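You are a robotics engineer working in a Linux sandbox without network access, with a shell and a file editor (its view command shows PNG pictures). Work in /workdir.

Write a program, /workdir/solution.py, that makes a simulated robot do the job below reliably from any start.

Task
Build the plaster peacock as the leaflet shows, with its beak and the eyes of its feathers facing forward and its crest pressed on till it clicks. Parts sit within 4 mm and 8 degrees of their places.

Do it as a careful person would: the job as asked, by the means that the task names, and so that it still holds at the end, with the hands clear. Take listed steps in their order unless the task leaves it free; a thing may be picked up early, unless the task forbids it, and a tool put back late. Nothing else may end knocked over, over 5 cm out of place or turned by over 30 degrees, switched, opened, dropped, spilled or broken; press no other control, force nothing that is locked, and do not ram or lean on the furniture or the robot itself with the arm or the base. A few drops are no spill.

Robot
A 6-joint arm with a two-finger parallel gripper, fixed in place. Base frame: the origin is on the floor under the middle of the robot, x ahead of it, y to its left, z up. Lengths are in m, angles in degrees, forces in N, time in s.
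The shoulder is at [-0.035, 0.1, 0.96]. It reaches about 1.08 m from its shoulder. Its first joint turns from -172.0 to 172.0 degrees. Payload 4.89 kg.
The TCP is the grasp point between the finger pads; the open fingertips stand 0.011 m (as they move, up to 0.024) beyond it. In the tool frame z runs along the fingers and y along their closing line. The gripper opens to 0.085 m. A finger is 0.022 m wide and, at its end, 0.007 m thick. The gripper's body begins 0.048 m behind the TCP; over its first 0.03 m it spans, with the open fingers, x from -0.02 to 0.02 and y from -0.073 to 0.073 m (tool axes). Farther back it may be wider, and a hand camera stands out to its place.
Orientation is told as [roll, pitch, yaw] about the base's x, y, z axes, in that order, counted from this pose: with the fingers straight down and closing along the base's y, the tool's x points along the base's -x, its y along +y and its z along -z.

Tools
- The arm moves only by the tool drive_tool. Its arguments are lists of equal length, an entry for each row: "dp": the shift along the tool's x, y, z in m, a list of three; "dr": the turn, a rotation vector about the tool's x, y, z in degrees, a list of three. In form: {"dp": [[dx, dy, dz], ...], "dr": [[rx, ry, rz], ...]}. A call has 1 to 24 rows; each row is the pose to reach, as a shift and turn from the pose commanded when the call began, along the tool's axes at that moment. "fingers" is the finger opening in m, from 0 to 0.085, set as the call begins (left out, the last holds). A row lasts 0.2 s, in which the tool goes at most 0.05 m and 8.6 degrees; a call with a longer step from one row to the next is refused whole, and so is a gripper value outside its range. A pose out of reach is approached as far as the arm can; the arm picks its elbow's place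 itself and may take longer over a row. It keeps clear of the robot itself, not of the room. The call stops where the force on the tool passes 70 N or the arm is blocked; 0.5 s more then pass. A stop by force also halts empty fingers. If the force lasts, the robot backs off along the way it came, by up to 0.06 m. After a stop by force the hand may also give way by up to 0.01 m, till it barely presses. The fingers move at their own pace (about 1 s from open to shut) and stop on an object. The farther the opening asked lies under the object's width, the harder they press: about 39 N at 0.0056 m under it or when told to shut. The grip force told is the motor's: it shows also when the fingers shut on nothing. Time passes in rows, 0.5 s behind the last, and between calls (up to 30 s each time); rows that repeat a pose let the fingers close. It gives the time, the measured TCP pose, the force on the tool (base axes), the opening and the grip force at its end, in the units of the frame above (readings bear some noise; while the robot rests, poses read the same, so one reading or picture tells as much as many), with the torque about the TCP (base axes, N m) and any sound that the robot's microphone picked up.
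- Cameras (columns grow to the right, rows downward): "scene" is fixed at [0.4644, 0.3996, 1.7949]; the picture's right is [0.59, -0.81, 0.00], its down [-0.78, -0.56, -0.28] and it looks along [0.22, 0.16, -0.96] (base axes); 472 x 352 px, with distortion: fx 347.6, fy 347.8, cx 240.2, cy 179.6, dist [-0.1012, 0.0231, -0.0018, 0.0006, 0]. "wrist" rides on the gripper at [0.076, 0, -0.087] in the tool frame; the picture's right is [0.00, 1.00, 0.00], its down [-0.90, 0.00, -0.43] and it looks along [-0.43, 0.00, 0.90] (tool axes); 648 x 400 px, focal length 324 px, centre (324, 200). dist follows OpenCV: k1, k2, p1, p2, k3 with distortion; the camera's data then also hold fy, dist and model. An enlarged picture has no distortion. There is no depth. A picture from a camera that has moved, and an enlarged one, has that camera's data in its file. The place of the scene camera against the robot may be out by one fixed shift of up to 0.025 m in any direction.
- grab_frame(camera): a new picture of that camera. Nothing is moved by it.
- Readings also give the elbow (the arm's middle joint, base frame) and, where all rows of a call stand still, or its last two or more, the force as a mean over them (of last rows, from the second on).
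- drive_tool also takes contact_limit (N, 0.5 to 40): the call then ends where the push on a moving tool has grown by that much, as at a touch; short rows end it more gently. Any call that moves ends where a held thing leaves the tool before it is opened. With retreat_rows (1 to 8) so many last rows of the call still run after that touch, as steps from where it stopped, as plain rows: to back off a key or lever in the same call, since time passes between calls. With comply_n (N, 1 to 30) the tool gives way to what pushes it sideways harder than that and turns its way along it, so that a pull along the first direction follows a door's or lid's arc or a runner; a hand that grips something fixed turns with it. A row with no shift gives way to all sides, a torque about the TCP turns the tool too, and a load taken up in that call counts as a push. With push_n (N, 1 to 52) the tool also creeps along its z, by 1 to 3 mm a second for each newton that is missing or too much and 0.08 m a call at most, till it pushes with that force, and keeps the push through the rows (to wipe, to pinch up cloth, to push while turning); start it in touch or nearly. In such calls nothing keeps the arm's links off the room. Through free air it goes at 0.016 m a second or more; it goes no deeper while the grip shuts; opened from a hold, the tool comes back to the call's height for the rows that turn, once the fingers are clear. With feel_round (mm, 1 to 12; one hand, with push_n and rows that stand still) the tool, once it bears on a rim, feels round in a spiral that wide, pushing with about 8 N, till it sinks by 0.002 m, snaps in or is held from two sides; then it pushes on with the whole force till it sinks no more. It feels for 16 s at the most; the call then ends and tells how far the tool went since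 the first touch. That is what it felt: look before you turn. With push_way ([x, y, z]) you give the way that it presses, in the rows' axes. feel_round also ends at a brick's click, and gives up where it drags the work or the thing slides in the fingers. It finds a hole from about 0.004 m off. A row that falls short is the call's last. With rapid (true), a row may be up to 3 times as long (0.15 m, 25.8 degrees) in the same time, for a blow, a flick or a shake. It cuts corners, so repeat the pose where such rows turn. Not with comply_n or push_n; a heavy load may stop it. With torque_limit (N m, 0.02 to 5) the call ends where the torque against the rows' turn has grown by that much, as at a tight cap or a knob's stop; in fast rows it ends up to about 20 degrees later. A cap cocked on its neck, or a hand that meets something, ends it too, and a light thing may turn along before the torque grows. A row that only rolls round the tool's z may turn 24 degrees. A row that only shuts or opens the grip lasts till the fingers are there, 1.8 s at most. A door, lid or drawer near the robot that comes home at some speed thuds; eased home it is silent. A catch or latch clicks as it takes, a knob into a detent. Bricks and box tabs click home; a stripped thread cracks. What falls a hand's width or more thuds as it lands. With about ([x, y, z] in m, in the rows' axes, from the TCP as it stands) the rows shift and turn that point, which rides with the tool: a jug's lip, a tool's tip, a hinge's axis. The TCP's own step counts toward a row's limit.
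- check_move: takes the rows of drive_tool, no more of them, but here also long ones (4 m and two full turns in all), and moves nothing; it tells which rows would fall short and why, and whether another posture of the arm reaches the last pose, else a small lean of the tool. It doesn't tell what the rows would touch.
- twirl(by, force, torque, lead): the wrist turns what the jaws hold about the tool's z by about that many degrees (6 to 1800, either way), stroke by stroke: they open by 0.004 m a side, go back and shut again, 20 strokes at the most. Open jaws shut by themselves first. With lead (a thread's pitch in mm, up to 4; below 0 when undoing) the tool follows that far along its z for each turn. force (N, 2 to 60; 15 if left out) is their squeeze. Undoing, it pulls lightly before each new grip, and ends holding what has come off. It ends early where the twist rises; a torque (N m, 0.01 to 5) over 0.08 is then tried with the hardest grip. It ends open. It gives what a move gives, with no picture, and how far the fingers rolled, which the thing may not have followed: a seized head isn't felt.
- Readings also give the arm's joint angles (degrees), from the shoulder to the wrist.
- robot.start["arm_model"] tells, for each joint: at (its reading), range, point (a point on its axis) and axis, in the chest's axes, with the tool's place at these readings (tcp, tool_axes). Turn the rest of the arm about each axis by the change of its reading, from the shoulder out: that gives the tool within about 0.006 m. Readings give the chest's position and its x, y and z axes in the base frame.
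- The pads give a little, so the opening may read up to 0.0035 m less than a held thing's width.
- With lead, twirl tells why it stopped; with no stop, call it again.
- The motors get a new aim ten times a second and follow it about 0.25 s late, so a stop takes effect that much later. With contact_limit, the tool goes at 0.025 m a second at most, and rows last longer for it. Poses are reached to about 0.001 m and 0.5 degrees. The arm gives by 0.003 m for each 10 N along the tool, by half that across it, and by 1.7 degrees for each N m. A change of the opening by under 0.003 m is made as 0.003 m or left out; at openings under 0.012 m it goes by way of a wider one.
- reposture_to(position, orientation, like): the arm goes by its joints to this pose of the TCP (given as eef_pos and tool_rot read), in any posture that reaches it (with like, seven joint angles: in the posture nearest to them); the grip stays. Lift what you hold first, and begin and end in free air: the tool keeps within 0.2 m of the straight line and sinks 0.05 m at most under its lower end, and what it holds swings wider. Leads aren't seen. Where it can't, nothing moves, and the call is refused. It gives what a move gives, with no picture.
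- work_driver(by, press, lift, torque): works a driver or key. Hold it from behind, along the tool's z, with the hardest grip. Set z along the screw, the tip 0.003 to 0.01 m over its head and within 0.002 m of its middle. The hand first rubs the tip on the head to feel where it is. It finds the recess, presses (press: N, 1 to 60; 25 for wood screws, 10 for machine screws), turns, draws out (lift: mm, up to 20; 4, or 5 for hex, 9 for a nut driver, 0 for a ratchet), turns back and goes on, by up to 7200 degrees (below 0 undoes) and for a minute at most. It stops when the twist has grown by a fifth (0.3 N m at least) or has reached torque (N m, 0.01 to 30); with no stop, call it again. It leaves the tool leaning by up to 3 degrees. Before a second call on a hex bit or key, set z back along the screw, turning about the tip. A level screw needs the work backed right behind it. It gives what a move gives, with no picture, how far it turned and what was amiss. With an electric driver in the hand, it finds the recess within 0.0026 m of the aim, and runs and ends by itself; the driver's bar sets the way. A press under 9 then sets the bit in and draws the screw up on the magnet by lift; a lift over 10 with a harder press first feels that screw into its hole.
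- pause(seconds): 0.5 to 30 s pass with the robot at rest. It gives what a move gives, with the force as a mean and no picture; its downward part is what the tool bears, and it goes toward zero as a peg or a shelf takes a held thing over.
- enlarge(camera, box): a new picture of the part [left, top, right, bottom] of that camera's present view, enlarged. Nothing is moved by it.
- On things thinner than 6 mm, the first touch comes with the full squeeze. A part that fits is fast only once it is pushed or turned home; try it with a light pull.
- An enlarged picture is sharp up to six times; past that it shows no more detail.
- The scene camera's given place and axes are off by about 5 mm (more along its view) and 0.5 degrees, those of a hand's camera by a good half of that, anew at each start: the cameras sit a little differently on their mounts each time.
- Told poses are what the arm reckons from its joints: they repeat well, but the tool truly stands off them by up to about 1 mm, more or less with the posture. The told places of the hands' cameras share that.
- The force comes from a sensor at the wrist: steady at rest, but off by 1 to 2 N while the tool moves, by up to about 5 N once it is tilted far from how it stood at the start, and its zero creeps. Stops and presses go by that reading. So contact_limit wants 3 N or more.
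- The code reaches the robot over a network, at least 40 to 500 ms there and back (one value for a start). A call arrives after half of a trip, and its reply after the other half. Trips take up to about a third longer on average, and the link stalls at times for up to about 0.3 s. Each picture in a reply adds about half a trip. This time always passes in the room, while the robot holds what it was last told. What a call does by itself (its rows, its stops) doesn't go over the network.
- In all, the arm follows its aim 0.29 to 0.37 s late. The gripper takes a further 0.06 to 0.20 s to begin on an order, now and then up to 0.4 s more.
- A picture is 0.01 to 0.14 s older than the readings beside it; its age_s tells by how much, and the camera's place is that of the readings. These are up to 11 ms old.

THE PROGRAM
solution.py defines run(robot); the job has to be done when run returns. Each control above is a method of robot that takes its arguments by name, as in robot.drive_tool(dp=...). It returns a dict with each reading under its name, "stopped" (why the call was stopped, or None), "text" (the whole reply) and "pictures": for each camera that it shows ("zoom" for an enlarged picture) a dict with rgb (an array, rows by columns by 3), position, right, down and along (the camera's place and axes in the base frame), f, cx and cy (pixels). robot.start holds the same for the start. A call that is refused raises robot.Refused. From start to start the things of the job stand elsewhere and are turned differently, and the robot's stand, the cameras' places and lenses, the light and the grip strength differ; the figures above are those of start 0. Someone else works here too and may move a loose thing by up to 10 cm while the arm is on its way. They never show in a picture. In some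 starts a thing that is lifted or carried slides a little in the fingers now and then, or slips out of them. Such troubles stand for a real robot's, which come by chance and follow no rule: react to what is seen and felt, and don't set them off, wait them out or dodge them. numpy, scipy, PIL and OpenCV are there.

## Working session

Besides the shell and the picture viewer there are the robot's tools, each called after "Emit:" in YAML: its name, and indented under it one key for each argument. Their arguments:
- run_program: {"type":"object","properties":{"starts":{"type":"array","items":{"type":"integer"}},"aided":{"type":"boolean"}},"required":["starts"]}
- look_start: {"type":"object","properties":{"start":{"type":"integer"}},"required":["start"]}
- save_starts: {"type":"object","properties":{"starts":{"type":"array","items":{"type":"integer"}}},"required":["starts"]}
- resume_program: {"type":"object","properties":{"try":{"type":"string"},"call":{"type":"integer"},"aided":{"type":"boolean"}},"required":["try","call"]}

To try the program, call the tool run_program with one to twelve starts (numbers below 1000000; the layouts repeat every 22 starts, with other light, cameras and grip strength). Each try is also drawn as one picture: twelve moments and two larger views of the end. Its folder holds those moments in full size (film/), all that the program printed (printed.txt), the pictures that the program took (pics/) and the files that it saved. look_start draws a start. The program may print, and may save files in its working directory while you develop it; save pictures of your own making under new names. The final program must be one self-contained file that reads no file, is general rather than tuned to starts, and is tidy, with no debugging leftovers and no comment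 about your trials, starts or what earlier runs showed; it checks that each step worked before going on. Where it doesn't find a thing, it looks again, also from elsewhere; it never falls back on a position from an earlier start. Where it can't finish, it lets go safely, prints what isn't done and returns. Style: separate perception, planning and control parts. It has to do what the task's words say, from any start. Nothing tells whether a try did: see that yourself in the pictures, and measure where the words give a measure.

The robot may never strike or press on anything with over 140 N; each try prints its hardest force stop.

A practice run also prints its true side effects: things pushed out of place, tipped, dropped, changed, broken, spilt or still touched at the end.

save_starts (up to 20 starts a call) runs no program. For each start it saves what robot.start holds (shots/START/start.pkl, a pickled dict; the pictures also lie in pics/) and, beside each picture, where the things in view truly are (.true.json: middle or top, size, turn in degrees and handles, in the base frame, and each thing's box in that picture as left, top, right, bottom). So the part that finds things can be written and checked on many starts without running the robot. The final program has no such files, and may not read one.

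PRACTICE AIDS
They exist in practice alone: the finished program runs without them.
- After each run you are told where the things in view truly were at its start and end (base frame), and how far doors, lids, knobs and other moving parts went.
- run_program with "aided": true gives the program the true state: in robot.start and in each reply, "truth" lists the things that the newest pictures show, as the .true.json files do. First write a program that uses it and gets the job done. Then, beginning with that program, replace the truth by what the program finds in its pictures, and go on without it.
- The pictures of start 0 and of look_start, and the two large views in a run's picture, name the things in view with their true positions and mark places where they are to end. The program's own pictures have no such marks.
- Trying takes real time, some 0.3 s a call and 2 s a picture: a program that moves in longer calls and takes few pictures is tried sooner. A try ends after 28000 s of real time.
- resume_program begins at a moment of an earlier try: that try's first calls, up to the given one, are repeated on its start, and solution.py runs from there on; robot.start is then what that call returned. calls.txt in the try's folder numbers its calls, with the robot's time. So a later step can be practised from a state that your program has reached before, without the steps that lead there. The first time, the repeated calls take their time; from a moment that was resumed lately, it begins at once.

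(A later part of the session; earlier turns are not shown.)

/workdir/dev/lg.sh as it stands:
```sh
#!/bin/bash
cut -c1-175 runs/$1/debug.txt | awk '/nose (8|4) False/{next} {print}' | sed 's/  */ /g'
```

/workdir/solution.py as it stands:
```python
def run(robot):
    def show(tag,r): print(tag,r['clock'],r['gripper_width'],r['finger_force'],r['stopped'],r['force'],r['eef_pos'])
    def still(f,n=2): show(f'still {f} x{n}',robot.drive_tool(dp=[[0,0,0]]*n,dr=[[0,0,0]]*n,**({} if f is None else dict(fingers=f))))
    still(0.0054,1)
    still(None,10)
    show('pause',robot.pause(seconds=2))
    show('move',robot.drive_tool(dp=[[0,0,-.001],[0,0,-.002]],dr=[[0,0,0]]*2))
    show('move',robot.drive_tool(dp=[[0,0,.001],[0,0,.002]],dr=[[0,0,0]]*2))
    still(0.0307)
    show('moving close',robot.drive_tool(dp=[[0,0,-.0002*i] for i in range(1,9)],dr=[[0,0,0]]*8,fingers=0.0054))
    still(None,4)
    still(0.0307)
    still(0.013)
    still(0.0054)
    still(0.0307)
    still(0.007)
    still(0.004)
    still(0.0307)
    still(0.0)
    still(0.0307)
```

```bash
cd /workdir && tail -32 runs/007_start3/solution.py | cut -c1-200; cut -c1-200 runs/007_start3/printed.txt | head -50; for r in 009_start8 010_start8 011_start8 012_start8 013_start2 014_start2; do echo == $r; grep -n "fingers" runs/$r/solution.py | tail -5 | cut -c1-160; done
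```

```text
def ik(p,R):
    W=np.array(p)-0.242*R[:,2]-[0.06,0,0.96]
    q1=np.arctan2(W[1],W[0])-np.arcsin(0.134/np.hypot(W[0],W[1]))
    R1=Rz(np.degrees(q1)); z=R1.T@R[:,2]; W=R1.T@W
    q5=np.arccos(z[1]); a5=np.cross([0,1,0],z)/np.sin(q5)
    phi=np.arctan2(a5[2],-a5[0]); V=W+0.1*a5
    d=np.hypot(V[0],V[2]); c=(d*d-.425**2-.392**2)/(2*.425*.392)
    if c>1: return None
    q3=np.arccos(c); q2=np.arctan2(V[0],V[2])-np.arctan2(.392*np.sin(q3),.425+.392*np.cos(q3))
    M=(R1@Ry(np.degrees(phi))@Rx(-np.degrees(q5))).T@R@np.array([[-1,0,0],[0,0,1],[0,1,0]])
    return np.degrees([q1,q2,q3,q2+q3-phi,q5,np.arctan2(M[0,2],M[0,0])])
def run(robot):
    a=Arm(robot)
    def rep(tag,r=None):
        r=r or a.r
        e=a.R.T@(np.array(r['eef_pos'])-a.p)*1000
        print(tag,'err',e.round(1),'rot',Rot.from_matrix(a.R.T@rot_of(r)).as_rotvec(degrees=True).round(2),'F',(a.R.T@r['force']).round(1),'T',(a.R.T@r['ft_torque']).round(2),r['stopped'],r['clock'],r
    a.go([0.45,0.45,1.05],Rz(20)@R0)
    R=Rz(-37)@R0; p=np.array([0.703,0.510,0.852])
    a.go(p+[0,0,0.1],R,fingers=0.03); rep('arrive')
    for k in range(3): rep('pause',robot.pause(seconds=0.5))
    for ax in (0,1):
        for d in (0.2,0.2,0.2,0.2,-0.2,-0.2,-0.2,-0.2):
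            a.go(a.p+R[:,ax]*d/1000); rep('step %d %.1f'%(ax,d))
    a.go(p); rep('down'); a.go(p,fingers=0); rep('shut')
    a.go(p+[0,0,0.023],step=0.004); rep('out')
    for ax,d in ((0,0),(0,0.6),(0,1.0),(0,1.5),(1,0.6),(1,1.0),(1,1.5),(1,-1.),(0,-1.)):
        o=R[:,ax]*d/1000
        a.go(p+o+[0,0,0.023],R); rep('hover %d %.1f'%(ax,d))
        a.go(p+o+[0,0,0.016],R,step=0.0005,contact_limit=3); rep('   in')
        if a.r['stopped']: print(a.r['text'][:300]); rep('   wait',robot.pause(seconds=0.5))
        a.go(p+o+[0,0,0.023],R); rep('   up')
arrive err [ 0.1  0.2 -0.4] rot [ 0.1  0.2 -0. ] F [0.3 0.  0. ] T [ 0.02 -0.08 -0.02] None 4.3 [0.703, 0.5102, 0.9524]
pause err [ 0.2 -0.  -0.2] rot [-0.   0.1  0. ] F [ 0.4 -0.  -0.3] T [ 0.03 -0.07 -0.02] None 5.3 [0.7028, 0.5101, 0.9522]
pause err [ 0.2 -0.  -0.2] rot [-0.   0.1  0. ] F [0.2 0.1 0. ] T [ 0.05 -0.06 -0.02] None 6.4 [0.7028, 0.5101, 0.9522]
pause err [ 0.2 -0.  -0.2] rot [-0.   0.1  0. ] F [ 0.3  0.3 -0.2] T [ 0.07 -0.05 -0.02] None 7.5 [0.7028, 0.5101, 0.9522]
step 0 0.2 err [ 0.  -0.  -0.1] rot [-0.   0.1  0. ] F [ 0.1  0.  -0.2] T [ 0.05 -0.04 -0.02] None 8.4 [0.7028, 0.5101, 0.9521]
step 0 0.2 err [-0.2 -0.  -0.1] rot [-0.   0.1  0. ] F [ 0.3  0.1 -0.3] T [ 0.06 -0.06 -0.02] None 9.4 [0.7028, 0.5101, 0.9521]
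step 0 0.2 err [-0.4 -0.  -0.1] rot [-0.   0.1  0. ] F [ 0.1 -0.1 -0.1] T [ 0.03 -0.03 -0.02] None 10.3 [0.7028, 0.5101, 0.9521]
step 0 0.2 err [-0.7  0.  -0.2] rot [-0.   0.1  0. ] F [ 0.2  0.1 -0.3] T [ 0.05 -0.05 -0.02] None 11.3 [0.7029, 0.5101, 0.9522]
step 0 -0.2 err [-0.4 -0.  -0.2] rot [-0.   0.1  0. ] F [ 0.2 -0.  -0.3] T [ 0.03 -0.05 -0.02] None 12.2 [0.7028, 0.5101, 0.9522]
step 0 -0.2 err [-0.2 -0.  -0.1] rot [-0.   0.1  0. ] F [ 0.4  0.2 -0.2] T [ 0.05 -0.08 -0.02] None 13.2 [0.7028, 0.5101, 0.9521]
step 0 -0.2 err [ 0.  -0.  -0.1] rot [-0.   0.1  0. ] F [ 0.3  0.  -0.2] T [ 0.04 -0.05 -0.02] None 14.1 [0.7028, 0.5101, 0.9521]
step 0 -0.2 err [ 0.1  0.  -0.2] rot [-0.   0.1  0. ] F [ 0.2 -0.  -0.4] T [ 0.01 -0.05 -0.02] None 15.0 [0.7029, 0.5101, 0.9522]
step 1 0.2 err [ 0.2 -0.2 -0.1] rot [-0.   0.1  0. ] F [ 0.1  0.2 -0.1] T [ 0.06 -0.04 -0.02] None 16.0 [0.7028, 0.5101, 0.9521]
step 1 0.2 err [ 0.2 -0.4 -0.1] rot [-0.   0.1  0. ] F [ 0.3  0.  -0.2] T [ 0.06 -0.06 -0.02] None 16.9 [0.7028, 0.5101, 0.9521]
step 1 0.2 err [ 0.1 -0.2 -0.4] rot [-0.   0.1  0. ] F [ 0.2 -0.  -0.7] T [ 0.01 -0.05 -0.02] None 17.9 [0.7032, 0.5104, 0.9524]
step 1 0.2 err [ 0.2  0.1 -0.3] rot [-0.   0.1  0. ] F [0.2 0.1 0.1] T [ 0.03 -0.02 -0.01] None 18.8 [0.7034, 0.5108, 0.9523]
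step 1 -0.2 err [ 0.2  0.3 -0.4] rot [-0.   0.1  0. ] F [0.  0.2 0.1] T [ 0.04 -0.   -0.02] None 19.8 [0.7034, 0.5108, 0.9524]
step 1 -0.2 err [ 0.2  0.5 -0.4] rot [-0.   0.1  0. ] F [ 0.1  0.  -0.1] T [ 0.01 -0.02 -0.01] None 20.7 [0.7034, 0.5108, 0.9524]
step 1 -0.2 err [ 0.1 -0.2 -0.1] rot [-0.   0.1  0. ] F [-0.3  0.2  0.2] T [ 0.03  0.03 -0.02] None 21.6 [0.7029, 0.5101, 0.9521]
step 1 -0.2 err [ 0.1  0.  -0.2] rot [-0.   0.1  0. ] F [-0.2  0.1 -0.1] T [ 0.01  0.01 -0.02] None 22.6 [0.7029, 0.5101, 0.9522]
down err [-0.   0.3 -0.4] rot [-0.   0.2  0. ] F [-0.1  0.4  0.1] T [ 0.05 -0.03 -0.01] None 23.9 [0.7032, 0.5102, 0.8524]
shut err [-0.   0.3 -0.3] rot [ 0.   0.1 -0.1] F [-0.1  0.2 -0.2] T [ 0.04 -0.03 -0.01] None 25.4 [0.7032, 0.5102, 0.8523]
out err [ 0.2  0.2 -0.1] rot [ 0.   0.1 -0.1] F [-0.1  0.3  0.3] T [ 0.04 -0.    0.  ] None 27.4 [0.703, 0.5103, 0.8751]
hover 0 0.0 err [0.1 0.2 0.2] rot [ 0.   0.1 -0.1] F [0.1 0.3 0.5] T [ 0.02 -0.03  0.01] None 28.3 [0.703, 0.5102, 0.8748]
   in err [-0.4  0.3 -0.2] rot [ 0.   0.1 -0.1] F [-0.3  0.3 -0.2] T [ 0.04  0.03 -0.03] None 32.1 [0.7035, 0.51, 0.8682]
   up err [-0.4  0.3 -0.4] rot [ 0.   0.1 -0.1] F [-0.1  0.3  0.3] T [ 0.05 -0.02  0.02] None 33.0 [0.7035, 0.51, 0.8754]
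hover 0 0.6 err [-0.1  0.2 -0.2] rot [ 0.   0.1 -0.1] F [-0.1  0.1  0.1] T [ 0.   -0.01  0.  ] None 33.9 [0.7027, 0.5105, 0.8752]
   in err [ 0.   0.  -0.4] rot [ 0.   0.1 -0.1] F [-0.2  0.3  0.2] T [ 0.03  0.01 -0.01] None 37.7 [0.7025, 0.5104, 0.8684]
   up err [-0.3  0.1 -0.2] rot [ 0.   0.1 -0.1] F [-0.1 -0.   0.2] T [-0.    0.01  0.  ] None 38.6 [0.7028, 0.5103, 0.8752]
hover 0 1.0 err [-0.7  0.   0.1] rot [0.  0.1 0. ] F [-0.1  0.1  0.4] T [ 0.02 -0.01 -0.01] None 39.6 [0.7028, 0.5102, 0.8749]
   in err [-0.6  0.3 -0.7] rot [ 0.   0.1 -0.1] F [-0.   0.3  0.1] T [ 0.03  0.03 -0.02] None 43.3 [0.7029, 0.5105, 0.8687]
   up err [-0.6  0.1  0. ] rot [ 0.   0.1 -0.1] F [-0.3  0.1  0.4] T [-0.01  0.02  0.01] None 44.2 [0.7027, 0.5103, 0.875]
hover 0 1.5 err [-0.3 -0.   0.5] rot [ 0.   0.1 -0.1] F [-0.4  0.   0.4] T [-0.03  0.02  0.01] None 45.2 [0.702, 0.5107, 0.8745]
   in err [-0.5 -0.2 -0.5] rot [0.  0.1 0. ] F [-0.4  0.1 -0.1] T [ 0.02 -0.06 -0.01] None 48.9 [0.7021, 0.5104, 0.8685]
   up err [-0.6 -0.  -0.3] rot [ 0.   0.2 -0.1] F [-0.3  0.3  0.2] T [ 0.02 -0.    0.  ] None 49.9 [0.7023, 0.5105, 0.8753]
hover 1 0.6 err [-0.   0.2 -0.1] rot [ 0.   0.2 -0.1] F [0.  0.4 0.5] T [ 0.06 -0.04  0.  ] None 50.8 [0.7035, 0.5106, 0.8751]
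   in err [ 0.1  0.4 -0.4] rot [ 0.   0.1 -0.1] F [-0.1  0.5 -0.1] T [ 0.08 -0.01 -0.02] None 54.6 [0.7035, 0.5109, 0.8684]
   up err [ 0.4  0.3 -0.2] rot [ 0.   0.1 -0.1] F [-0.   0.3  0.3] T [ 0.03 -0.01 -0.03] None 55.5 [0.7032, 0.511, 0.8752]
hover 1 1.0 err [ 0.4 -0.1 -0.1] rot [ 0.   0.1 -0.1] F [-0.1  0.2  0.2] T [ 0.02  0.01 -0.02] None 56.5 [0.7032, 0.511, 0.8751]
   in err [-0.7 -0.1  0.4] rot [ 0.   0.1 -0.1] F [0.3 0.2 0.2] T [ 0.03 -0.05 -0.02] None 60.3 [0.7041, 0.5103, 0.8676]
   up err [-0.7 -0.1  0.1] rot [ 0.   0.1 -0.1] F [-0.2  0.   0.3] T [0.02 0.02 0.  ] None 61.3 [0.7041, 0.5103, 0.8749]
hover 1 1.5 err [-0.7 -0.6  0.3] rot [ 0.   0.1 -0.1] F [-0.1 -0.1  0.3] T [0. 0. 0.] None 62.2 [0.7041, 0.5103, 0.8747]
   in err [-0.6 -0.3 -0.3] rot [ 0.1  0.1 -0. ] F [-0.   0.3 -0.1] T [ 0.06 -0.01 -0.01] None 66.0 [0.7042, 0.5106, 0.8683]
   up err [-0.4 -0.1 -0.1] rot [ 0.   0.1 -0.1] F [-0.3  0.3  0.4] T [ 0.04 -0.   -0.01] None 66.9 [0.7042, 0.5109, 0.8751]
hover 1 -1.0 err [-0.3  0.1 -0.2] rot [0.  0.1 0. ] F [-0.   0.3  0.6] T [ 0.04 -0.   -0.01] None 67.9 [0.7027, 0.5091, 0.8752]
   in err [-0.1  0.3  0.2] rot [ 0.   0.1 -0.1] F [-0.2  0.3  0.1] T [-0.03  0.01  0.  ] None 71.6 [0.7027, 0.5094, 0.8678]
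   up err [-0.2 -0.3 -0.4] rot [0.  0.1 0. ] F [0.  0.4 0.3] T [ 0.05 -0.02  0.01] None 72.5 [0.7024, 0.5088, 0.8754]
hover 0 -1.0 err [-0.3 -0.1  0. ] rot [0.  0.1 0. ] F [0.2 0.2 0.3] T [ 0.04 -0.05  0.01] None 73.5 [0.704, 0.5091, 0.875]
   in err [ 0.2 -0.3  0. ] rot [0.  0.2 0. ] F [ 1.2  0.1 -0.1] T [0.01 0.17 0.01] None 77.2 [0.7035, 0.5093, 0.868]
   up err [-0.3 -0.3 -0.4] rot [-0.  -0.1  0. ] F [-0.3  0.3  0.4] T [0.01 0.01 0.03] None 78.2 [0.7039, 0.509, 0.8754]
== 009_start8
1173:        self.note(self.robot.drive_tool(dp=[[0, 0, 0]] * 2, dr=[[0, 0, 0]] * 2, fingers=opening))
1215:        s.arm.sweep(plan_path(room,s.arm.pose,tool,round(kw.get('fingers',s.arm.width),3),load),**kw)
1242:        s.go(pose@g.tool@shift(z=-STAND_OFF),fingers=g.opening)
1245:        s.arm.fingers(0.);s.st(' shut')
1251:        t=s.held;t.pose=s.arm.pose@inverse(s.grip.tool);t.seat=stop.seat;s.arm.fingers(s.grip.opening);s.held=None
== 010_start8
1173:        self.note(self.robot.drive_tool(dp=[[0, 0, 0]] * 2, dr=[[0, 0, 0]] * 2, fingers=opening))
1215:        s.arm.sweep(plan_path(room,s.arm.pose,tool,round(kw.get('fingers',s.arm.width),3),load),**kw)
1242:        s.go(pose@g.tool@shift(z=-STAND_OFF),fingers=g.opening)
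1245:        s.arm.fingers(0.);s.st(' shut')
1251:        t=s.held;t.pose=s.arm.pose@inverse(s.grip.tool);t.seat=stop.seat;s.arm.fingers(s.grip.opening);s.held=None
== 011_start8
1173:        self.note(self.robot.drive_tool(dp=[[0, 0, 0]] * 2, dr=[[0, 0, 0]] * 2, fingers=opening))
1215:        s.arm.sweep(plan_path(room,s.arm.pose,tool,round(kw.get('fingers',s.arm.width),3),load),**kw)
1242:        s.go(pose@g.tool@shift(z=-STAND_OFF),fingers=g.opening)
1245:        s.arm.fingers(0.);s.st(' shut')
1251:        t=s.held;t.pose=s.arm.pose@inverse(s.grip.tool);t.seat=stop.seat;s.arm.fingers(s.grip.opening);s.held=None
== 012_start8
1172:        self.note(self.robot.drive_tool(dp=[[0, 0, 0]] * 2, dr=[[0, 0, 0]] * 2, fingers=opening))
1214:        s.arm.sweep(plan_path(room,s.arm.pose,tool,round(kw.get('fingers',s.arm.width),3),load),**kw)
1241:        s.go(pose@g.tool@shift(z=-STAND_OFF),fingers=g.opening)
1244:        s.arm.fingers(0.);s.st(' shut')
1251:        t=s.held;t.pose=s.arm.pose@inverse(s.grip.tool);t.seat=stop.seat;s.arm.fingers(s.grip.opening);s.held=None
== 013_start2
1214:        s.arm.sweep(plan_path(room,s.arm.pose,tool,round(kw.get('fingers',s.arm.width),3),load),**kw)
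1241:        s.go(pose@g.tool@shift(z=-STAND_OFF),fingers=g.opening)
1245:            if u is None: s.arm.fingers(g.opening);continue
1246:            s.arm.fingers(max(g.width-u*MM,0));s.st(' shut %.1f asked %.1f'%(u,g.width*1e3-u)+str([l for l in s.arm.text.split('\n') if l.startswith('finge
1253:        t=s.held;t.pose=s.arm.pose@inverse(s.grip.tool);t.seat=stop.seat;s.arm.fingers(s.grip.opening);s.held=None
== 014_start2
1215:        s.arm.sweep(plan_path(room,s.arm.pose,tool,round(kw.get('fingers',s.arm.width),3),load),**kw)
1242:        s.go(pose@g.tool@shift(z=-STAND_OFF),fingers=g.opening)
1246:            if u is None: s.arm.fingers(g.opening);continue
1247:            s.arm.fingers(max(g.width-u*MM,0));s.st(' shut %.1f asked %.1f'%(u,g.width*1e3-u)+str([l for l in s.arm.text.split('\n') if l.startswith('finge
1254:        t=s.held;t.pose=s.arm.pose@inverse(s.grip.tool);t.seat=stop.seat;s.arm.fingers(s.grip.opening);s.held=None
```

```bash
cd /workdir && grep -h "shut\|GRIP\|lift\|out" runs/012_start8/printed.txt | cut -c1-220 | head -20; echo; grep -h "shut" runs/013_start2/printed.txt runs/014_start2/printed.txt | cut -c1-230 | head -50; tail -22 runs/014_start2/solution.py | cut -c1-220
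```

```text
 shut F [-0.21 -2.    1.96] w 8.2
 lift None
 shut F [-0.41 -0.01  0.22] w 9.5
 lift None
 shut F [ 0.74  1.95 -1.54] w 0.0
 lift None
 shut F [-0.18 -0.72  0.46] w 8.2
 lift None
 shut F [ 0.36 -1.46  0.93] w 8.2
 lift None
 shut F [-0.1   0.11 -0.16] w 8.2
 lift None
 shut F [-0.73 -0.38 -0.09] w 8.2
 lift None
 shut F [ 0.01  0.38 -0.28] w 8.2
 lift None
 shut F [ 0.18  1.83 -1.14] w 49.6
 lift None

 shut 0.0 asked 50.7['finger_force: 0.2'] F [-0.63  0.1   0.46] w 51.2
 shut 1.0 asked 49.7['finger_force: 0.4'] F [-0.61 -0.03  0.55] w 50.5
 shut 2.0 asked 48.7['finger_force: 3.5'] F [-0.63  0.03  0.52] w 49.5
 shut 3.0 asked 47.7['finger_force: 17.2'] F [-0.8  -0.22  1.84] w 49.5
 shut 4.0 asked 46.7['finger_force: 17.2'] F [-0.83 -0.25  1.1 ] w 49.5
 shut 2.5 asked 48.2['finger_force: 16.9'] F [-0.74 -0.19  1.18] w 49.5
 shut 0.0 asked 17.4['finger_force: 1.0'] F [-0.63 -0.46  1.14] w 17.3
 shut 1.0 asked 16.4['finger_force: 0.1'] F [-0.66 -0.45  1.16] w 16.5
 shut 2.0 asked 15.4['finger_force: 0.0'] F [-0.63 -0.49  1.18] w 15.2
 shut 3.0 asked 14.4['finger_force: 0.0'] F [-0.64 -0.48  1.17] w 14.5
 shut 4.0 asked 13.4['finger_force: 0.1'] F [-0.65 -0.43  1.17] w 13.2
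 shut 2.5 asked 14.9['finger_force: 0.1'] F [-0.68 -0.38  1.12] w 15.2
 shut 0.0 asked 17.6['finger_force: 2.8'] F [-0.29 -0.03  1.14] w 18.7
 shut 1.0 asked 16.6['finger_force: 30.5'] F [-0.2  -0.02  1.19] w 18.7
 shut 2.0 asked 15.6['finger_force: 17.7'] F [-0.17  0.03  1.21] w 18.0
 shut 3.0 asked 14.6['finger_force: 17.0'] F [-0.23  0.05  1.17] w 18.0
 shut 4.0 asked 13.6['finger_force: 17.6'] F [-0.21  0.07  1.21] w 18.5
 shut 2.5 asked 15.1['finger_force: 16.1'] F [-0.25  0.07  1.29] w 18.5
 shut 0.0 asked 8.7['finger_force: 0.3'] F [0.15 0.95 1.24] w 8.0
 shut 0.5 asked 8.2['finger_force: 0.2'] F [0.13 0.94 1.26] w 8.0
 shut 1.0 asked 7.7['finger_force: 0.0'] F [0.07 1.04 1.27] w 8.0
 shut 1.5 asked 7.2['finger_force: 4.2'] F [0.04 1.   1.28] w 8.0
 shut 2.0 asked 6.7['finger_force: 22.4'] F [-0.03  0.94  1.35] w 8.0
 shut 3.0 asked 5.7['finger_force: 23.3'] F [-0.02  1.01  1.36] w 8.0
 shut 1.5 asked 7.2['finger_force: 0.0'] F [0.11 1.03 1.37] w 8.0
 shut 1.5 asked 7.2['finger_force: 0.1'] F [0.12 1.08 1.39] w 8.0
 shut 1.5 asked 7.2['finger_force: 4.3'] F [0.07 1.11 1.43] w 8.0
 shut 1.5 asked 7.2['finger_force: 1.4'] F [0.02 1.07 1.4 ] w 8.0
 shut 1.5 asked 7.2['finger_force: 0.6'] F [0.05 1.1  1.45] w 8.0
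 shut 1.5 asked 7.2['finger_force: 0.0'] F [0.05 1.02 1.48] w 8.0
 shut 1.5 asked 7.2['finger_force: 0.0'] F [0.04 1.   1.5 ] w 8.0
 shut 1.5 asked 7.2['finger_force: 4.8'] F [0.04 1.05 1.55] w 8.0
 shut 3.0 asked 5.7['finger_force: 22.9'] F [0.   0.97 1.56] w 8.0
 shut 3.0 asked 5.7['finger_force: 23.7'] F [-0.08  0.96  1.59] w 8.0
 shut 3.0 asked 5.7['finger_force: 23.3'] F [-0.02  0.98  1.62] w 8.0
 shut 3.0 asked 5.7['finger_force: 23.2'] F [0.01 0.99 1.63] w 8.0
 shut 3.0 asked 5.7['finger_force: 22.5'] F [0.02 0.94 1.61] w 8.0
 shut 3.0 asked 5.7['finger_force: 23.2'] F [0.08 0.93 1.67] w 8.0
 shut 3.0 asked 5.7['finger_force: 22.4'] F [0.08 0.95 1.71] w 8.0
 shut 3.0 asked 5.7['finger_force: 23.3'] F [0.01 1.01 1.76] w 8.0
 shut 1.5 asked 7.2['finger_force: 0.1'] F [0.07 1.01 1.76] w 8.0
 shut 3.0 asked 47.7['finger_force: 17.5'] F [-0.58 -0.17  0.7 ] w 49.5
 shut 3.0 asked 14.4['finger_force: 16.6'] F [ 0.01 -0.43  0.71] w 17.5
 shut 3.0 asked 14.6['finger_force: 0.1'] F [-0.38  0.13  0.81] w 15.2
                if host is pl: e.fitp(pl,p,[.002,.002,.0003,.05,.05,.5],reaches=(2*MM,MM,.6*MM),keep=False)
                else: e.fitp(host,p,[.001,.001,.0005,1,1,2],reaches=(2*MM,MM,.6*MM))
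                e.inhand(p)
                a.line(aim(6),5*MM);a.line(aim(3),1.5*MM);e.st(' at3',home())
                p=e.pic('3mm',moved(home(),box_corners((-.025,-.025,0),(.025,.025,seat.depth+.03))))
                r=a.line(aim(-seat.depth/MM-8),1.2*MM,contact_limit=5);e.st(' pushed %s'%bool(r),home())
                for dx,dy in ((0,0),(1.2,0),(-1.2,0),(0,1.2),(0,-1.2),(2.4,0),(-2.4,0)):
                    z=untwist(inverse(home())@a.pose@inverse(e.grip.tool))[2]
                    if z<seat.depth*.7: break
                    a.line(aim(3,dx,dy),1.5*MM);e.pic('retry',moved(home(),box_corners((-.025,-.025,0),(.025,.025,seat.depth+.03))))
                    r=a.line(aim(-seat.depth/MM-8,dx,dy),1.2*MM,contact_limit=5);e.st(' again %s %s %s'%(dx,dy,bool(r)),home())
                for lim in (8,12,16,20,25) if t.kind is CREST else (10,):
                    r=a.line(a.pose@inverse(e.grip.tool)@shift(z=-.014)@e.grip.tool,.7*MM,contact_limit=lim);e.st(' pushed %s %s'%(lim,bool(r)),home());print([l[:60] for l in a.text.split('\n') if not l.startswith(('cloc
                    p=e.pic('pushed');e.fitp(t,p,[.002,.002,.002,3,3,3],keep=False)
                    if 'click' in a.text: break
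                t.pose=a.pose@inverse(e.grip.tool)
                e.release(stop);t.pose=home()
                p=e.pic('released');e.fitp(t,p,[.001,.001,.004,3,3,3],keep=False)
        for b in (0,70):
            e.go(view_pose(moved(pl.pose,[0,0,.09]),.25,heading(pl.pose[:3,1])+b,55));p=e.pic('end',moved(pl.pose,box_corners((-.05,-.05,.02),(.05,.05,.16))))
            for t in w.riders(pl): e.fitp(t,p,[.001,.001,.004,3,3,3],keep=False)
    finally: e.save()
```

```bash
cd /workdir && cat > solution.py <<'EOF'
def run(robot):
    def show(tag,r): print(tag,r['clock'],r['gripper_width'],r['finger_force'],r['stopped'],r['force'])
    def still(f,n=2): show(f'still {f} x{n}',robot.drive_tool(dp=[[0,0,0]]*n,dr=[[0,0,0]]*n,**({} if f is None else dict(fingers=f))))
    for f in (0.0047,0.005,0.0054,0.0034,0.0047,0.006):
        still(f)
        still(0.03)
EOF
```

```text
(no output)
```

Emit:
resume_program:
  try: "023_start150"
  call: 83

```text
start 150: the program ran to its end; ended at 227 s after 12 calls; force stops 0; side effects: none; picture: runs/026_start150/film.png
truly, at the start (base frame, m): peacock plinth middle [0.564, 0.685, 0.788], turned -44.0 degrees; peacock body middle [0.378, 0.625, 0.761], turned 76.0 degrees; peacock neck middle [0.497, 0.538, 0.784], turned -110.0 degrees; green tail feather middle [0.332, 0.794, 0.81], turned -44.0 degrees; yellow tail feather middle [0.802, 0.537, 0.81], turned -14.0 degrees; pink tail feather middle [0.246, 0.878, 0.81], turned -44.0 degrees; purple tail feather middle [0.86, 0.522, 0.81], turned -14.0 degrees; pink tail feather middle [0.743, 0.552, 0.81], turned -14.0 degrees; yellow tail feather middle [0.375, 0.752, 0.81], turned -44.0 degrees; green tail feather middle [0.289, 0.836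, 0.81], turned -44.0 degrees; peacock crest middle [0.588, 0.416, 0.749], turned -18.0 degrees; drying block middle [0.31, 0.815, 0.755], turned -44.0 degrees
truly, at the end (base frame, m): peacock plinth middle [0.492, 0.64, 0.788], turned 175.0 degrees; peacock body middle [0.706, 0.406, 0.762], turned 0.0 degrees; peacock neck middle [0.497, 0.538, 0.784], turned -110.0 degrees; green tail feather middle [0.335, 0.797, 0.81], turned -44.0 degrees; yellow tail feather middle [0.802, 0.537, 0.81], turned -14.0 degrees; purple tail feather middle [0.86, 0.522, 0.81], turned -14.0 degrees; pink tail feather middle [0.743, 0.552, 0.81], turned -14.0 degrees; yellow tail feather middle [0.375, 0.752, 0.81], turned -44.0 degrees; green tail feather middle [0.289, 0.836, 0.81], turned -44.0 degrees; peacock crest middle [0.588, 0.416, 0.749], turned -18.0 degrees; drying block middle [0.31, 0.815, 0.755], turned -44.0 degrees; leaflet middle [0.722, 0.956, 0.873], turned -55.0 degrees
still 0.0047 x2 186.1 0.008 4.7 None [-0.5, 0.5, -0.4]
still 0.03 x2 187.8 0.0296 0.0 None [-0.4, 0.6, -0.6]
still 0.005 x2 193.8 0.008 4.7 None [-0.5, 0.4, -0.7]
still 0.03 x2 195.5 0.0296 0.0 None [-0.5, 0.3, -0.8]
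still 0.0054 x2 201.5 0.008 4.7 None [-0.4, 0.4, -0.7]
still 0.03 x2 203.2 0.0296 0.1 None [-0.3, 0.4, -0.9]
still 0.0034 x2 209.2 0.008 9.1 None [-0.5, 0.6, -0.7]
still 0.03 x2 211.1 0.0304 0.0 None [-0.2, 0.4, -0.8]
still 0.0047 x2 217.2 0.008 5.3 None [-0.4, 0.3, -0.7]
still 0.03 x2 218.8 0.0304 0.1 None [-0.3, 0.2, -0.6]
still 0.006 x2 224.9 0.008 5.1 None [-0.3, 0.3, -0.7]
still 0.03 x2 226.5 0.0296 0.0 None [-0.4, 0.3, -0.7]
```

```bash
cd /workdir && dev/lg.sh 023_start139 | grep -v '#\[[0-9]*, ' | sed -n 1,60p
```

```text
 0 c0 STOCK
 17 c7 #0 recognise plinth 0.76 at [638.5 644.5 776.9] yaw -45 up 1.00
 91 c36 missing [] blocks 2 corr [-1.6 1.9 -1.5 -0.1 0.4 0.2]
 102 c36 TAKE body 0 [501.5 574.8 761.9]
 124 c43 #[25] on_table body 0.93/118 [ 1.2 0.3 0.4 -0.2 -0.1 -0.2] TRUE [-0. 0.3 -1.1] tilt 0/0.3
 132 c47 close_on body cost 0.00 tool [ 0. 0. 32. -0. -0. 90.] w 49.7/50.7 sq 19
 137 c49 #[26] fit_held body 0.93/123 [-0.1 0.2 0.6 -0.8 -0.2 0.4] TRUE [ 0.6 -0.4 -1.5] tilt 0/1.2
 137 c49 PUT body 0
 149 c53 #[28] fit_held body 0.97/123 [-0.1 0. 0.1 -0.1 0.2 -0.1] TRUE [-0.1 -0.2 -1.4] tilt 1/0.3
 157 c55 nose set_down 3 touched; short by [ 0.2 -0. -9.5 0. 0.3 -0.2] F [ 0.2 0.2 -1. ]
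 162 c57 SLIDE [634.5 639.8 740.2 0. 0. -44.9] [514.5 609.8 740.2 0. 0. -24.9]
 174 c64 #[29] on_table plinth 0.97/200 [ 0. 0.1 -0.1 -0. 0. 0.1] TRUE [ 0.2 0.3 -0.1] tilt 0/0.1
 182 c68 close_on plinth cost 0.00 tool [ 0. 41.8 80. -0. 0. -180. ] w 22.0/22.4 sq 19
 211 c76 TAKE green feather 2 [418.3 810.9 809.9]
 222 c80 #[33] on_table block 0.92/89 [ 2.1 1.4 -0.1 -0. 0.1 0.1] TRUE [-1.3 0.1 -0.1] tilt 0/0.1
 224 c81 #[34] fit_seated green feather 0.96/52 [ 0. 0.7 0. 0.2 -0. -0.8] TRUE [-1.7 -0.1 -0. ] tilt 0/0.2
 234 c85 close_on green feather cost 0.12 tool [ 0. -0.3 94. -0. 20. 0. ] w 7.9/8.7 sq 19
 241 c87 #[35] fit_held green feather 0.92/96 [-7. -0.3 0.2 -0.1 4.4 0.1] TRUE [ 0.9 -0.3 0.6] tilt 0/4.6
 241 c87 PUT green feather 2
 266 c94 #[38] fit_held green feather 0.82/93 [-0.7 0.3 0. 0.1 0.4 -0.2] TRUE [-3.8 -0.3 -7.4] tilt 60/59.5
 266 c94 #[36] on_table plinth 0.98/188 [ 0.2 0.3 0. -0.1 -0. 0. ] TRUE [-0.3 -0. -0.2] tilt 0/0.1
 271 c96 #[39] fit_held green feather 0.76/95 [ 0. 0. -0. -0. -0. -0.1] TRUE [-3.6 -0.4 -7.3] tilt 60/60.0
 271 c96 #[39] on_table plinth 0.98/102 [-0. -0. 0.1 -0. 0. -0.1] TRUE [-0.3 0.1 -0.3] tilt 0/0.1
 274 c97 nose 4 True off [-0.4 0.5 31.4 0.4 0.1 -0.1] F [-1.4 1.5 1. ] sq 19
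 278 c98 nose 5 True off [-0.4 0.4 31.4 0.4 0.1 -0.1] F [-1.4 1.6 1.6] sq 19
 283 c100 #[40] fit_held green feather 0.93/87 [-4.4 -0.1 0.2 -0. 2.1 0.2] TRUE [-1.3 -0. -0.2] tilt 60/57.8
 283 c100 #[40] on_table plinth 0.97/100 [ 0.3 -0.1 0. -0.1 -0. -0. ] TRUE [-0.6 0.1 -0.2] tilt 0/0.1
 301 c103 nose 5 True off [-0.2 0.2 0.8 0.1 -0. -0.1] F [-2.1 1. 1.2] sq 19
 306 c104 nose 7 True off [-0.3 0.3 0.4 0.1 0.1 -0.1] F [-1.9 1.2 1.5] sq 19
 312 c107 #[41] fit_seated green feather 1.00/65 [-0. 0.3 0.4 0.1 -0. 0.1] TRUE [-2.7 0.9 0. ] tilt 63/60.0
 312 c107 TAKE green feather 1 [378.5 852.9 810.1]
 327 c112 #[42] on_table block 1.00/104 [-1. 0.5 -0.1 -0. 0.1 0. ] TRUE [-0.3 -0.4 -0.1] tilt 0/0.1
 329 c113 #[43] fit_seated green feather 1.00/46 [-0. 0. 0. 0.1 -0. -0.2] TRUE [-0.8 0.7 -0.1] tilt 0/0.2
 337 c117 close_on green feather cost 0.03 tool [ 0. -0.3 94. 15.7 -0. 179.3] w 7.9/8.7 sq 19
 345 c119 #[44] fit_held green feather 0.54/67 [-0.6 -0.5 -0. 0.1 0.3 0.3] TRUE [ 0.8 0.6 -8.7] tilt 1/0.3
 345 c119 PUT green feather 1
 368 c124 #[46] fit_held green feather 0.43/68 [-4.3 -0. 0. 0.2 2.2 -1.6] TRUE [ 3. 0.6 -13.3] tilt 2/2.2
 368 c124 TROUBLE the green feather is hard to make out in the fingers
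 368 c124 STOCK
 423 c137 #54 recognise purple feather 0.79 at [831.8 368.9 810.2] yaw 142 up 1.00
 455 c147 missing [] blocks 2 corr [-1.6 1.9 -1.5 -0.1 0.4 0.2]
 455 c147 PUT green feather 1
 471 c151 #[64] fit_held green feather 0.41/69 [-9.7 -0.2 0.3 -0.3 5. 1.5] TRUE [ 4.4 0.5 -15.5] tilt 4/5.1
 471 c151 TROUBLE the green feather is hard to make out in the fingers
 471 c151 STOCK
 559 c175 missing [] blocks 2 corr [-1.6 1.9 -1.5 -0.1 0.4 0.2]
 559 c175 PUT green feather 1
 575 c179 #[83] fit_held green feather 0.42/71 [-9.8 -0.1 0.3 -0.4 5. 2. ] TRUE [ 4.2 0.1 -15.7] tilt 4/4.9
 575 c179 TROUBLE the green feather is hard to make out in the fingers
 575 c179 STOCK
 665 c204 missing [] blocks 2 corr [-1.6 1.9 -1.5 -0.1 0.4 0.2]
 665 c204 PUT green feather 1
 684 c208 #[103] fit_held green feather 0.39/71 [-10. -0. 0.3 -0.3 5.1 1.9] TRUE [ 4.4 -0.1 -16.2] tilt 4/5.0
 684 c208 TROUBLE the green feather is hard to make out in the fingers
 684 c208 STOCK
 784 c232 missing [] blocks 2 corr [-1.6 1.9 -1.5 -0.1 0.4 0.2]
 784 c232 PUT green feather 1
 800 c236 #[122] fit_held green feather 0.38/69 [-9.9 -0.2 0.3 -0.4 5.1 1.9] TRUE [ 3.3 0.1 -15.2] tilt 4/5.3
 800 c236 TROUBLE the green feather is hard to make out in the fingers
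 800 c236 PUT green feather 0
```

```bash
cd /workdir && tail -25 runs/012_start8/printed.txt | cut -c1-220; grep -h "heard\|crack" runs/01[0-4]*/printed.txt | head
```

```text
   fit body [ 0.3   4.34  2.97 -3.13 -0.76  0.31] 0.84 
 at3 off [-0.37 -0.53 12.16  0.18  0.02  0.1 ] F [ 1.81 -0.58 -1.6 ] w 49.6
 pushed True off [-0.29 -0.58 11.96  0.18  0.02  0.1 ] F [ 1.89 -0.64 -1.5 ] w 49.6
    []
 again 0 0 True off [ 0.2   0.42 11.56  0.18  0.02  0.1 ] F [ 1.74 -0.16 -1.4 ] w 49.6
 again 1.2 0 True off [ 1.85  0.14 11.27 -0.42 -0.16 -0.28] F [ 1.52 -0.13 -1.5 ] w 49.6
 again -1.2 0 True off [-0.99 -0.56 11.58  0.29  0.11  0.24] F [ 2.42 -0.42 -1.9 ] w 49.6
 again 0 1.2 True off [ 0.18  1.17 11.21 -0.12 -0.25 -0.22] F [ 2.05 -1.26 -1.4 ] w 49.6
 again 0 -1.2 True off [-0.41 -0.63 11.44  0.09  0.21  0.28] F [ 1.93 -0.92 -0.9 ] w 49.6
 again 2.4 0 True off [ 2.45 -0.07 11.35  0.09  0.21 -0.22] F [ 1.95 -1.06 -1.6 ] w 49.6
 again -2.4 0 True off [-2.57  0.36 11.   -0.22 -0.25  0.28] F [ 2.09 -0.54 -1.6 ] w 49.6
 pushed True off [-1.74  0.35 10.84  0.08 -0.16  0.32] F [ 1.57 -0.91 -0.7 ] w 49.6
['force: [0.2, -1.8, -0.7]', 'ft_torque: [0.26, 0.01, 0.08]', 'gripper_width: 0.0496', 'finger_force: 38.2', "stopped in row 10: the force on the tool changed by as much as was asked; the commanded pose now lies on the r
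   fit body [ 0.6  -2.31 -1.72  1.37 -0.61  0.83] 0.99 (not kept)
Traceback (most recent call last):
  File "solution.py", line 1264, in run
    stop=e.take(t,goals)
  File "solution.py", line 1239, in take
    n,m,g,pose=Transfer(s.w,t,goals).pick();t.pose=pose
    ^^^^^^^^^^
TypeError: cannot unpack non-iterable NoneType object
```

View /workdir/runs/012_start8/film.png

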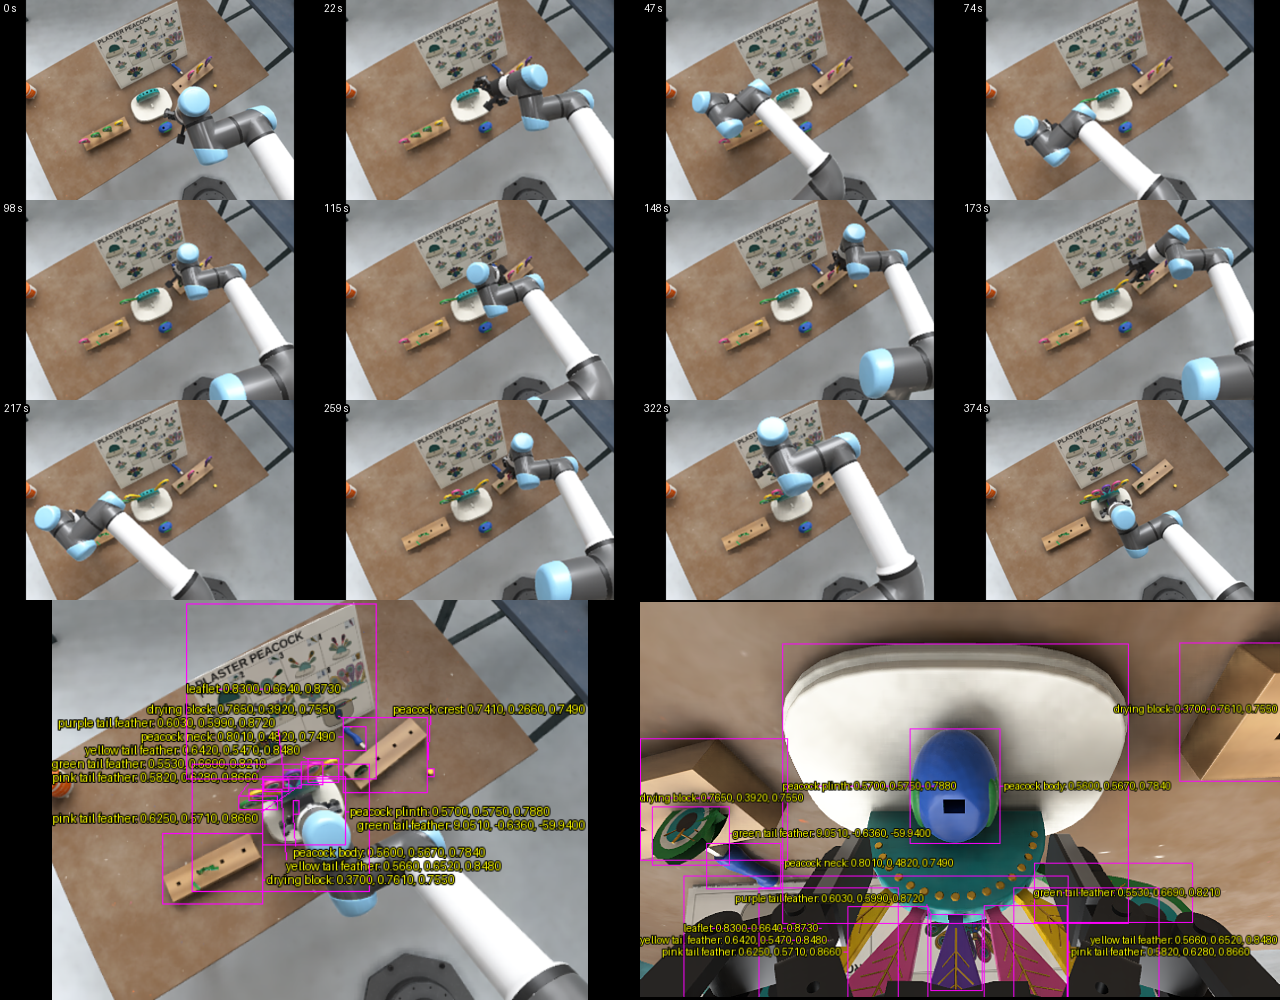

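```bash
cd /workdir && head -42 runs/012_start8/printed.txt | cut -c1-200; grep -n "Pinch((0, 0, 9" runs/012_start8/solution.py; grep -h "close_on.*feather" runs/02[23]*/debug.txt -H | sed 's/\/debug.*\] w/ w/' | awk '{a[$1]=a[$1]" "$5} END{for(k in a) print k,a[k]}' | sort
```

```text
cal [-0.38  3.73 -8.92  0.   -0.08 -0.3 ] [569.23 575.11 740.77]
take green feather 0 4.64 tool in part [ 0.   -0.33 94.   -0.   30.    0.  ]
   fit green feather [ 0.05 -0.65 -0.13  0.08  0.04  0.54] 0.97 
 down None [ 0.01  0.04  0.62  0.15 -0.06  0.07]
 shut F [-0.21 -2.    1.96] w 8.2
   fit green feather [ 1.61 -0.19 -0.01  0.25  0.18  0.25] 0.6 
 lift None
   fit plinth [ 1.41  0.29 -0.22 -0.01 -0.    0.13] 0.92 
   fit green feather [-1.95 -0.65  0.63 -0.35  1.29  0.12] 0.88 (not kept)
   fit green feather [-2.19 -0.65  0.35 -0.37  1.01  0.13] 0.87 
 at3 off [ 0.1   0.74 23.06  0.28  0.12 -0.09] F [-3.07  1.86  0.52] w 8.2
 pushed True off [ 0.08  0.   -3.04  0.11 -0.17  0.11] F [-2.97  1.58 -0.05] w 8.2
    []
   fit green feather [ 0.08  0.11 -1.8   0.16 -1.37 -0.14] 0.99 (not kept)
take green feather 1 5.8 tool in part [   0.     -0.33   94.     -0.      0.   -180.  ]
   fit green feather [-0.68  0.08 -0.1  -0.04 -0.14  0.48] 0.91 
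 down None [ 0.4   0.64 -1.02  0.16 -0.16 -0.02]
 shut F [-0.41 -0.01  0.22] w 9.5
   fit green feather [ 0.52  0.3  -0.01 -0.6   0.18 -0.28] 0.21 
 lift None
   fit block [-0.74  0.64  0.05  0.15 -0.06 -0.05] 0.88 
   fit green feather [-1.46 -8.95  1.74 -4.7   1.24  2.72] 0.19 (not kept)
   fit green feather [-1.39 -0.93 -0.08  0.71  1.16  0.47] 0.2 
 at3 off [-0.46 -0.23 22.79 -0.08  0.17  0.02] F [ 0.33 -0.25 -0.2 ] w 9.5
 pushed False off [ 0.57  0.28 -7.4   0.32 -0.14  0.02] F [-0.64  0.01 -0.5 ] w 9.5
    []
   fit green feather [-0.41  1.91 -1.95 -0.37  1.92  1.45] 0.16 (not kept)
take green feather 0 5.26 tool in part [   0.     -0.33   94.     46.59    0.   -173.87]
   fit green feather [-1.8   2.93 -0.11  0.21  0.2  -1.82] 0.12 
 down None [ 0.06  0.23 -0.02  0.27  0.35  0.28]
 shut F [ 0.74  1.95 -1.54] w 0.0
   fit green feather [-3.63 -0.67 -0.    0.25 -0.12  0.07] 0.18 
 lift None
   fit plinth [-1.8 -0.1 -0.  -0.  -0.  -0.3] 1.0 
   fit green feather [0. 0. 0. 0. 0. 0.] 0.0 (not kept)
   fit green feather [0. 0. 0. 0. 0. 0.] 0.0 
 at3 off [ 0.17  0.44 22.7   0.11  0.23 -0.1 ] F [-0.45 -0.89  2.23] w 0.0
 pushed False off [ 0.08  0.98 -7.65  0.11  0.23 -0.2 ] F [-0.88 -1.01  2.67] w 0.0
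    []
   fit green feather [ 0.  0.  0.  0.  0. -0.] 0.0 (not kept)
take yellow feather 0 5.57 tool in part [   0.     -0.33   94.     -0.      0.   -180.  ]
   fit yellow feather [ 1.34  0.48 -0.11  0.05  0.17  1.07] 0.98 
266:    pinches = [Pinch((0, 0, 94), (0, 1, 0), [(0, 0), (0, 12)], 0),
267:               Pinch((0, 0, 93), (1, 0, 0), [(0, 20), (9.3, 20.3), (-9.3, 20.3)], 2)]
runs/022_start110  20 19 20 19 19 20 20
runs/022_start111  20 21 21 21 21 21 21 21
runs/022_start118  32 30 30 30 31 32 32 32 32
runs/022_start124  32 31 31 30 31 31 30 31 19 33 29
runs/023_start134  32 31 30 30 30 30 30 30 30 30 30 30
runs/023_start139  19 19
runs/023_start140  23 24 23 23 23 24 24 24
runs/023_start141  35 31 32 32 33 32 33 33 33
runs/023_start150  0 0 0 0
```

```bash
cd /workdir && grep -m1 "close_on.*feather" runs/023_start141/debug.txt runs/023_start134/debug.txt runs/022_start118/debug.txt runs/022_start110/debug.txt| cut -c1-90; cat > solution.py <<'EOF'
def run(robot):
    t=[robot.start['clock']]
    def still(f):
        r=robot.drive_tool(dp=[[0,0,0]]*2,dr=[[0,0,0]]*2,fingers=f/1000);dt=r['clock']-t[0];t[0]=r['clock']
        return f"{f}:{r['gripper_width']*1e3:.1f}/{r['finger_force']:.0f}N/{dt:.1f}s"
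    for seq in ((7.2,),(6.8,),(6.4,),(6.1,),(5.7,),(5.4,),(7.2,4.1),(6.8,3.7),(9,5.9),(8,4.9),(13,6.5),(6.4,)):
        print(*[still(f) for f in seq]);still(30)
EOF
```

```text
runs/023_start141/debug.txt: 234 c104   close_on green feather cost 0.03 tool [   0.    -0
runs/023_start134/debug.txt: 174 c71   close_on green feather cost 0.27 tool [ 0.  -0.3 94
runs/022_start118/debug.txt: 131 c44   close_on green feather cost 0.22 tool [  -4.1   -0.
runs/022_start110/debug.txt: 174 c61   close_on green feather cost 0.12 tool [ 0.  -0.3 94
```

Emit:
resume_program:
  try: "023_start150"
  call: 83

```text
start 150: the program ran to its end; ended at 259 s after 29 calls; force stops 0; side effects: none; picture: runs/027_start150/film.png
truly, at the start (base frame, m): peacock plinth middle [0.564, 0.685, 0.788], turned -44.0 degrees; peacock body middle [0.378, 0.625, 0.761], turned 76.0 degrees; peacock neck middle [0.497, 0.538, 0.784], turned -110.0 degrees; green tail feather middle [0.332, 0.794, 0.81], turned -44.0 degrees; yellow tail feather middle [0.802, 0.537, 0.81], turned -14.0 degrees; pink tail feather middle [0.246, 0.878, 0.81], turned -44.0 degrees; purple tail feather middle [0.86, 0.522, 0.81], turned -14.0 degrees; pink tail feather middle [0.743, 0.552, 0.81], turned -14.0 degrees; yellow tail feather middle [0.375, 0.752, 0.81], turned -44.0 degrees; green tail feather middle [0.289, 0.836, 0.81], turned -44.0 degrees; peacock crest middle [0.588, 0.416, 0.749], turned -18.0 degrees; drying block middle [0.31, 0.815, 0.755], turned -44.0 degrees
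truly, at the end (base frame, m): peacock plinth middle [0.492, 0.64, 0.788], turned 175.0 degrees; peacock body middle [0.706, 0.406, 0.762], turned 0.0 degrees; peacock neck middle [0.497, 0.538, 0.784], turned -110.0 degrees; green tail feather middle [0.335, 0.797, 0.81], turned -44.0 degrees; yellow tail feather middle [0.802, 0.537, 0.81], turned -14.0 degrees; purple tail feather middle [0.86, 0.522, 0.81], turned -14.0 degrees; pink tail feather middle [0.743, 0.552, 0.81], turned -14.0 degrees; yellow tail feather middle [0.375, 0.752, 0.81], turned -44.0 degrees; green tail feather middle [0.289, 0.836, 0.81], turned -44.0 degrees; peacock crest middle [0.588, 0.416, 0.749], turned -18.0 degrees; drying block middle [0.31, 0.815, 0.755], turned -44.0 degrees; leaflet middle [0.722, 0.956, 0.873], turned -55.0 degrees
7.2:8.0/1N/1.6s
6.8:8.0/4N/1.6s
6.4:8.0/4N/1.6s
6.1:8.0/5N/6.1s
5.7:8.0/4N/6.1s
5.4:8.0/5N/6.1s
7.2:8.0/1N/1.7s 4.1:8.0/22N/1.4s
6.8:8.0/4N/6.0s 3.7:8.0/3N/6.1s
9:9.6/0N/1.6s 5.9:8.0/6N/2.0s
8:8.0/1N/1.7s 4.9:8.0/1N/6.0s
13:12.8/0N/1.6s 6.5:8.0/4N/6.1s
6.4:8.0/4N/1.7s
```

Emit:
resume_program:
  try: "022_start118"
  call: 43

```text
start 118: the program ran to its end; ended at 130 s after 29 calls; force stops 0; side effects: none; picture: runs/028_start118/film.png
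truly, at the start (base frame, m): peacock plinth middle [0.569, 0.575, 0.788], turned -54.0 degrees; peacock body middle [0.467, 0.479, 0.761], turned -139.0 degrees; peacock neck middle [0.801, 0.482, 0.749], turned 149.0 degrees; green tail feather middle [0.389, 0.739, 0.81], turned -50.0 degrees; yellow tail feather middle [0.788, 0.374, 0.81], turned -38.0 degrees; pink tail feather middle [0.312, 0.83, 0.81], turned -50.0 degrees; purple tail feather middle [0.836, 0.337, 0.81], turned -38.0 degrees; pink tail feather middle [0.741, 0.411, 0.81], turned -38.0 degrees; yellow tail feather middle [0.428, 0.693, 0.81], turned -50.0 degrees; green tail feather middle [0.351, 0.784, 0.81], turned -50.0 degrees; peacock crest middle [0.741, 0.266, 0.749], turned -104.0 degrees; drying block middle [0.37, 0.762, 0.755], turned -50.0 degrees
truly, at the end (base frame, m): peacock plinth middle [0.569, 0.575, 0.788], turned -54.0 degrees; peacock body middle [0.467, 0.479, 0.761], turned -139.0 degrees; peacock neck middle [0.801, 0.482, 0.749], turned 149.0 degrees; green tail feather middle [0.389, 0.738, 0.81], turned -50.0 degrees; yellow tail feather middle [0.788, 0.374, 0.81], turned -38.0 degrees; purple tail feather middle [0.836, 0.337, 0.81], turned -38.0 degrees; pink tail feather middle [0.741, 0.411, 0.81], turned -38.0 degrees; yellow tail feather middle [0.428, 0.693, 0.81], turned -50.0 degrees; green tail feather middle [0.351, 0.784, 0.81], turned -50.0 degrees; peacock crest middle [0.741, 0.266, 0.749], turned -104.0 degrees; drying block middle [0.37, 0.762, 0.755], turned -50.0 degrees; leaflet middle [0.829, 0.664, 0.873], turned -48.0 degrees
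7.2:8.0/1N/1.6s
6.8:8.0/7N/1.5s
6.4:8.0/31N/1.5s
6.1:8.0/32N/1.7s
5.7:8.0/33N/1.8s
5.4:8.0/31N/1.7s
7.2:8.0/1N/1.5s 4.1:8.0/30N/1.3s
6.8:8.0/30N/1.9s 3.7:8.0/30N/1.2s
9:9.5/0N/1.6s 5.9:8.0/31N/1.8s
8:8.0/1N/1.5s 4.9:8.0/34N/2.2s
13:12.8/0N/1.5s 6.5:8.0/32N/1.3s
6.4:8.0/32N/1.9s
```

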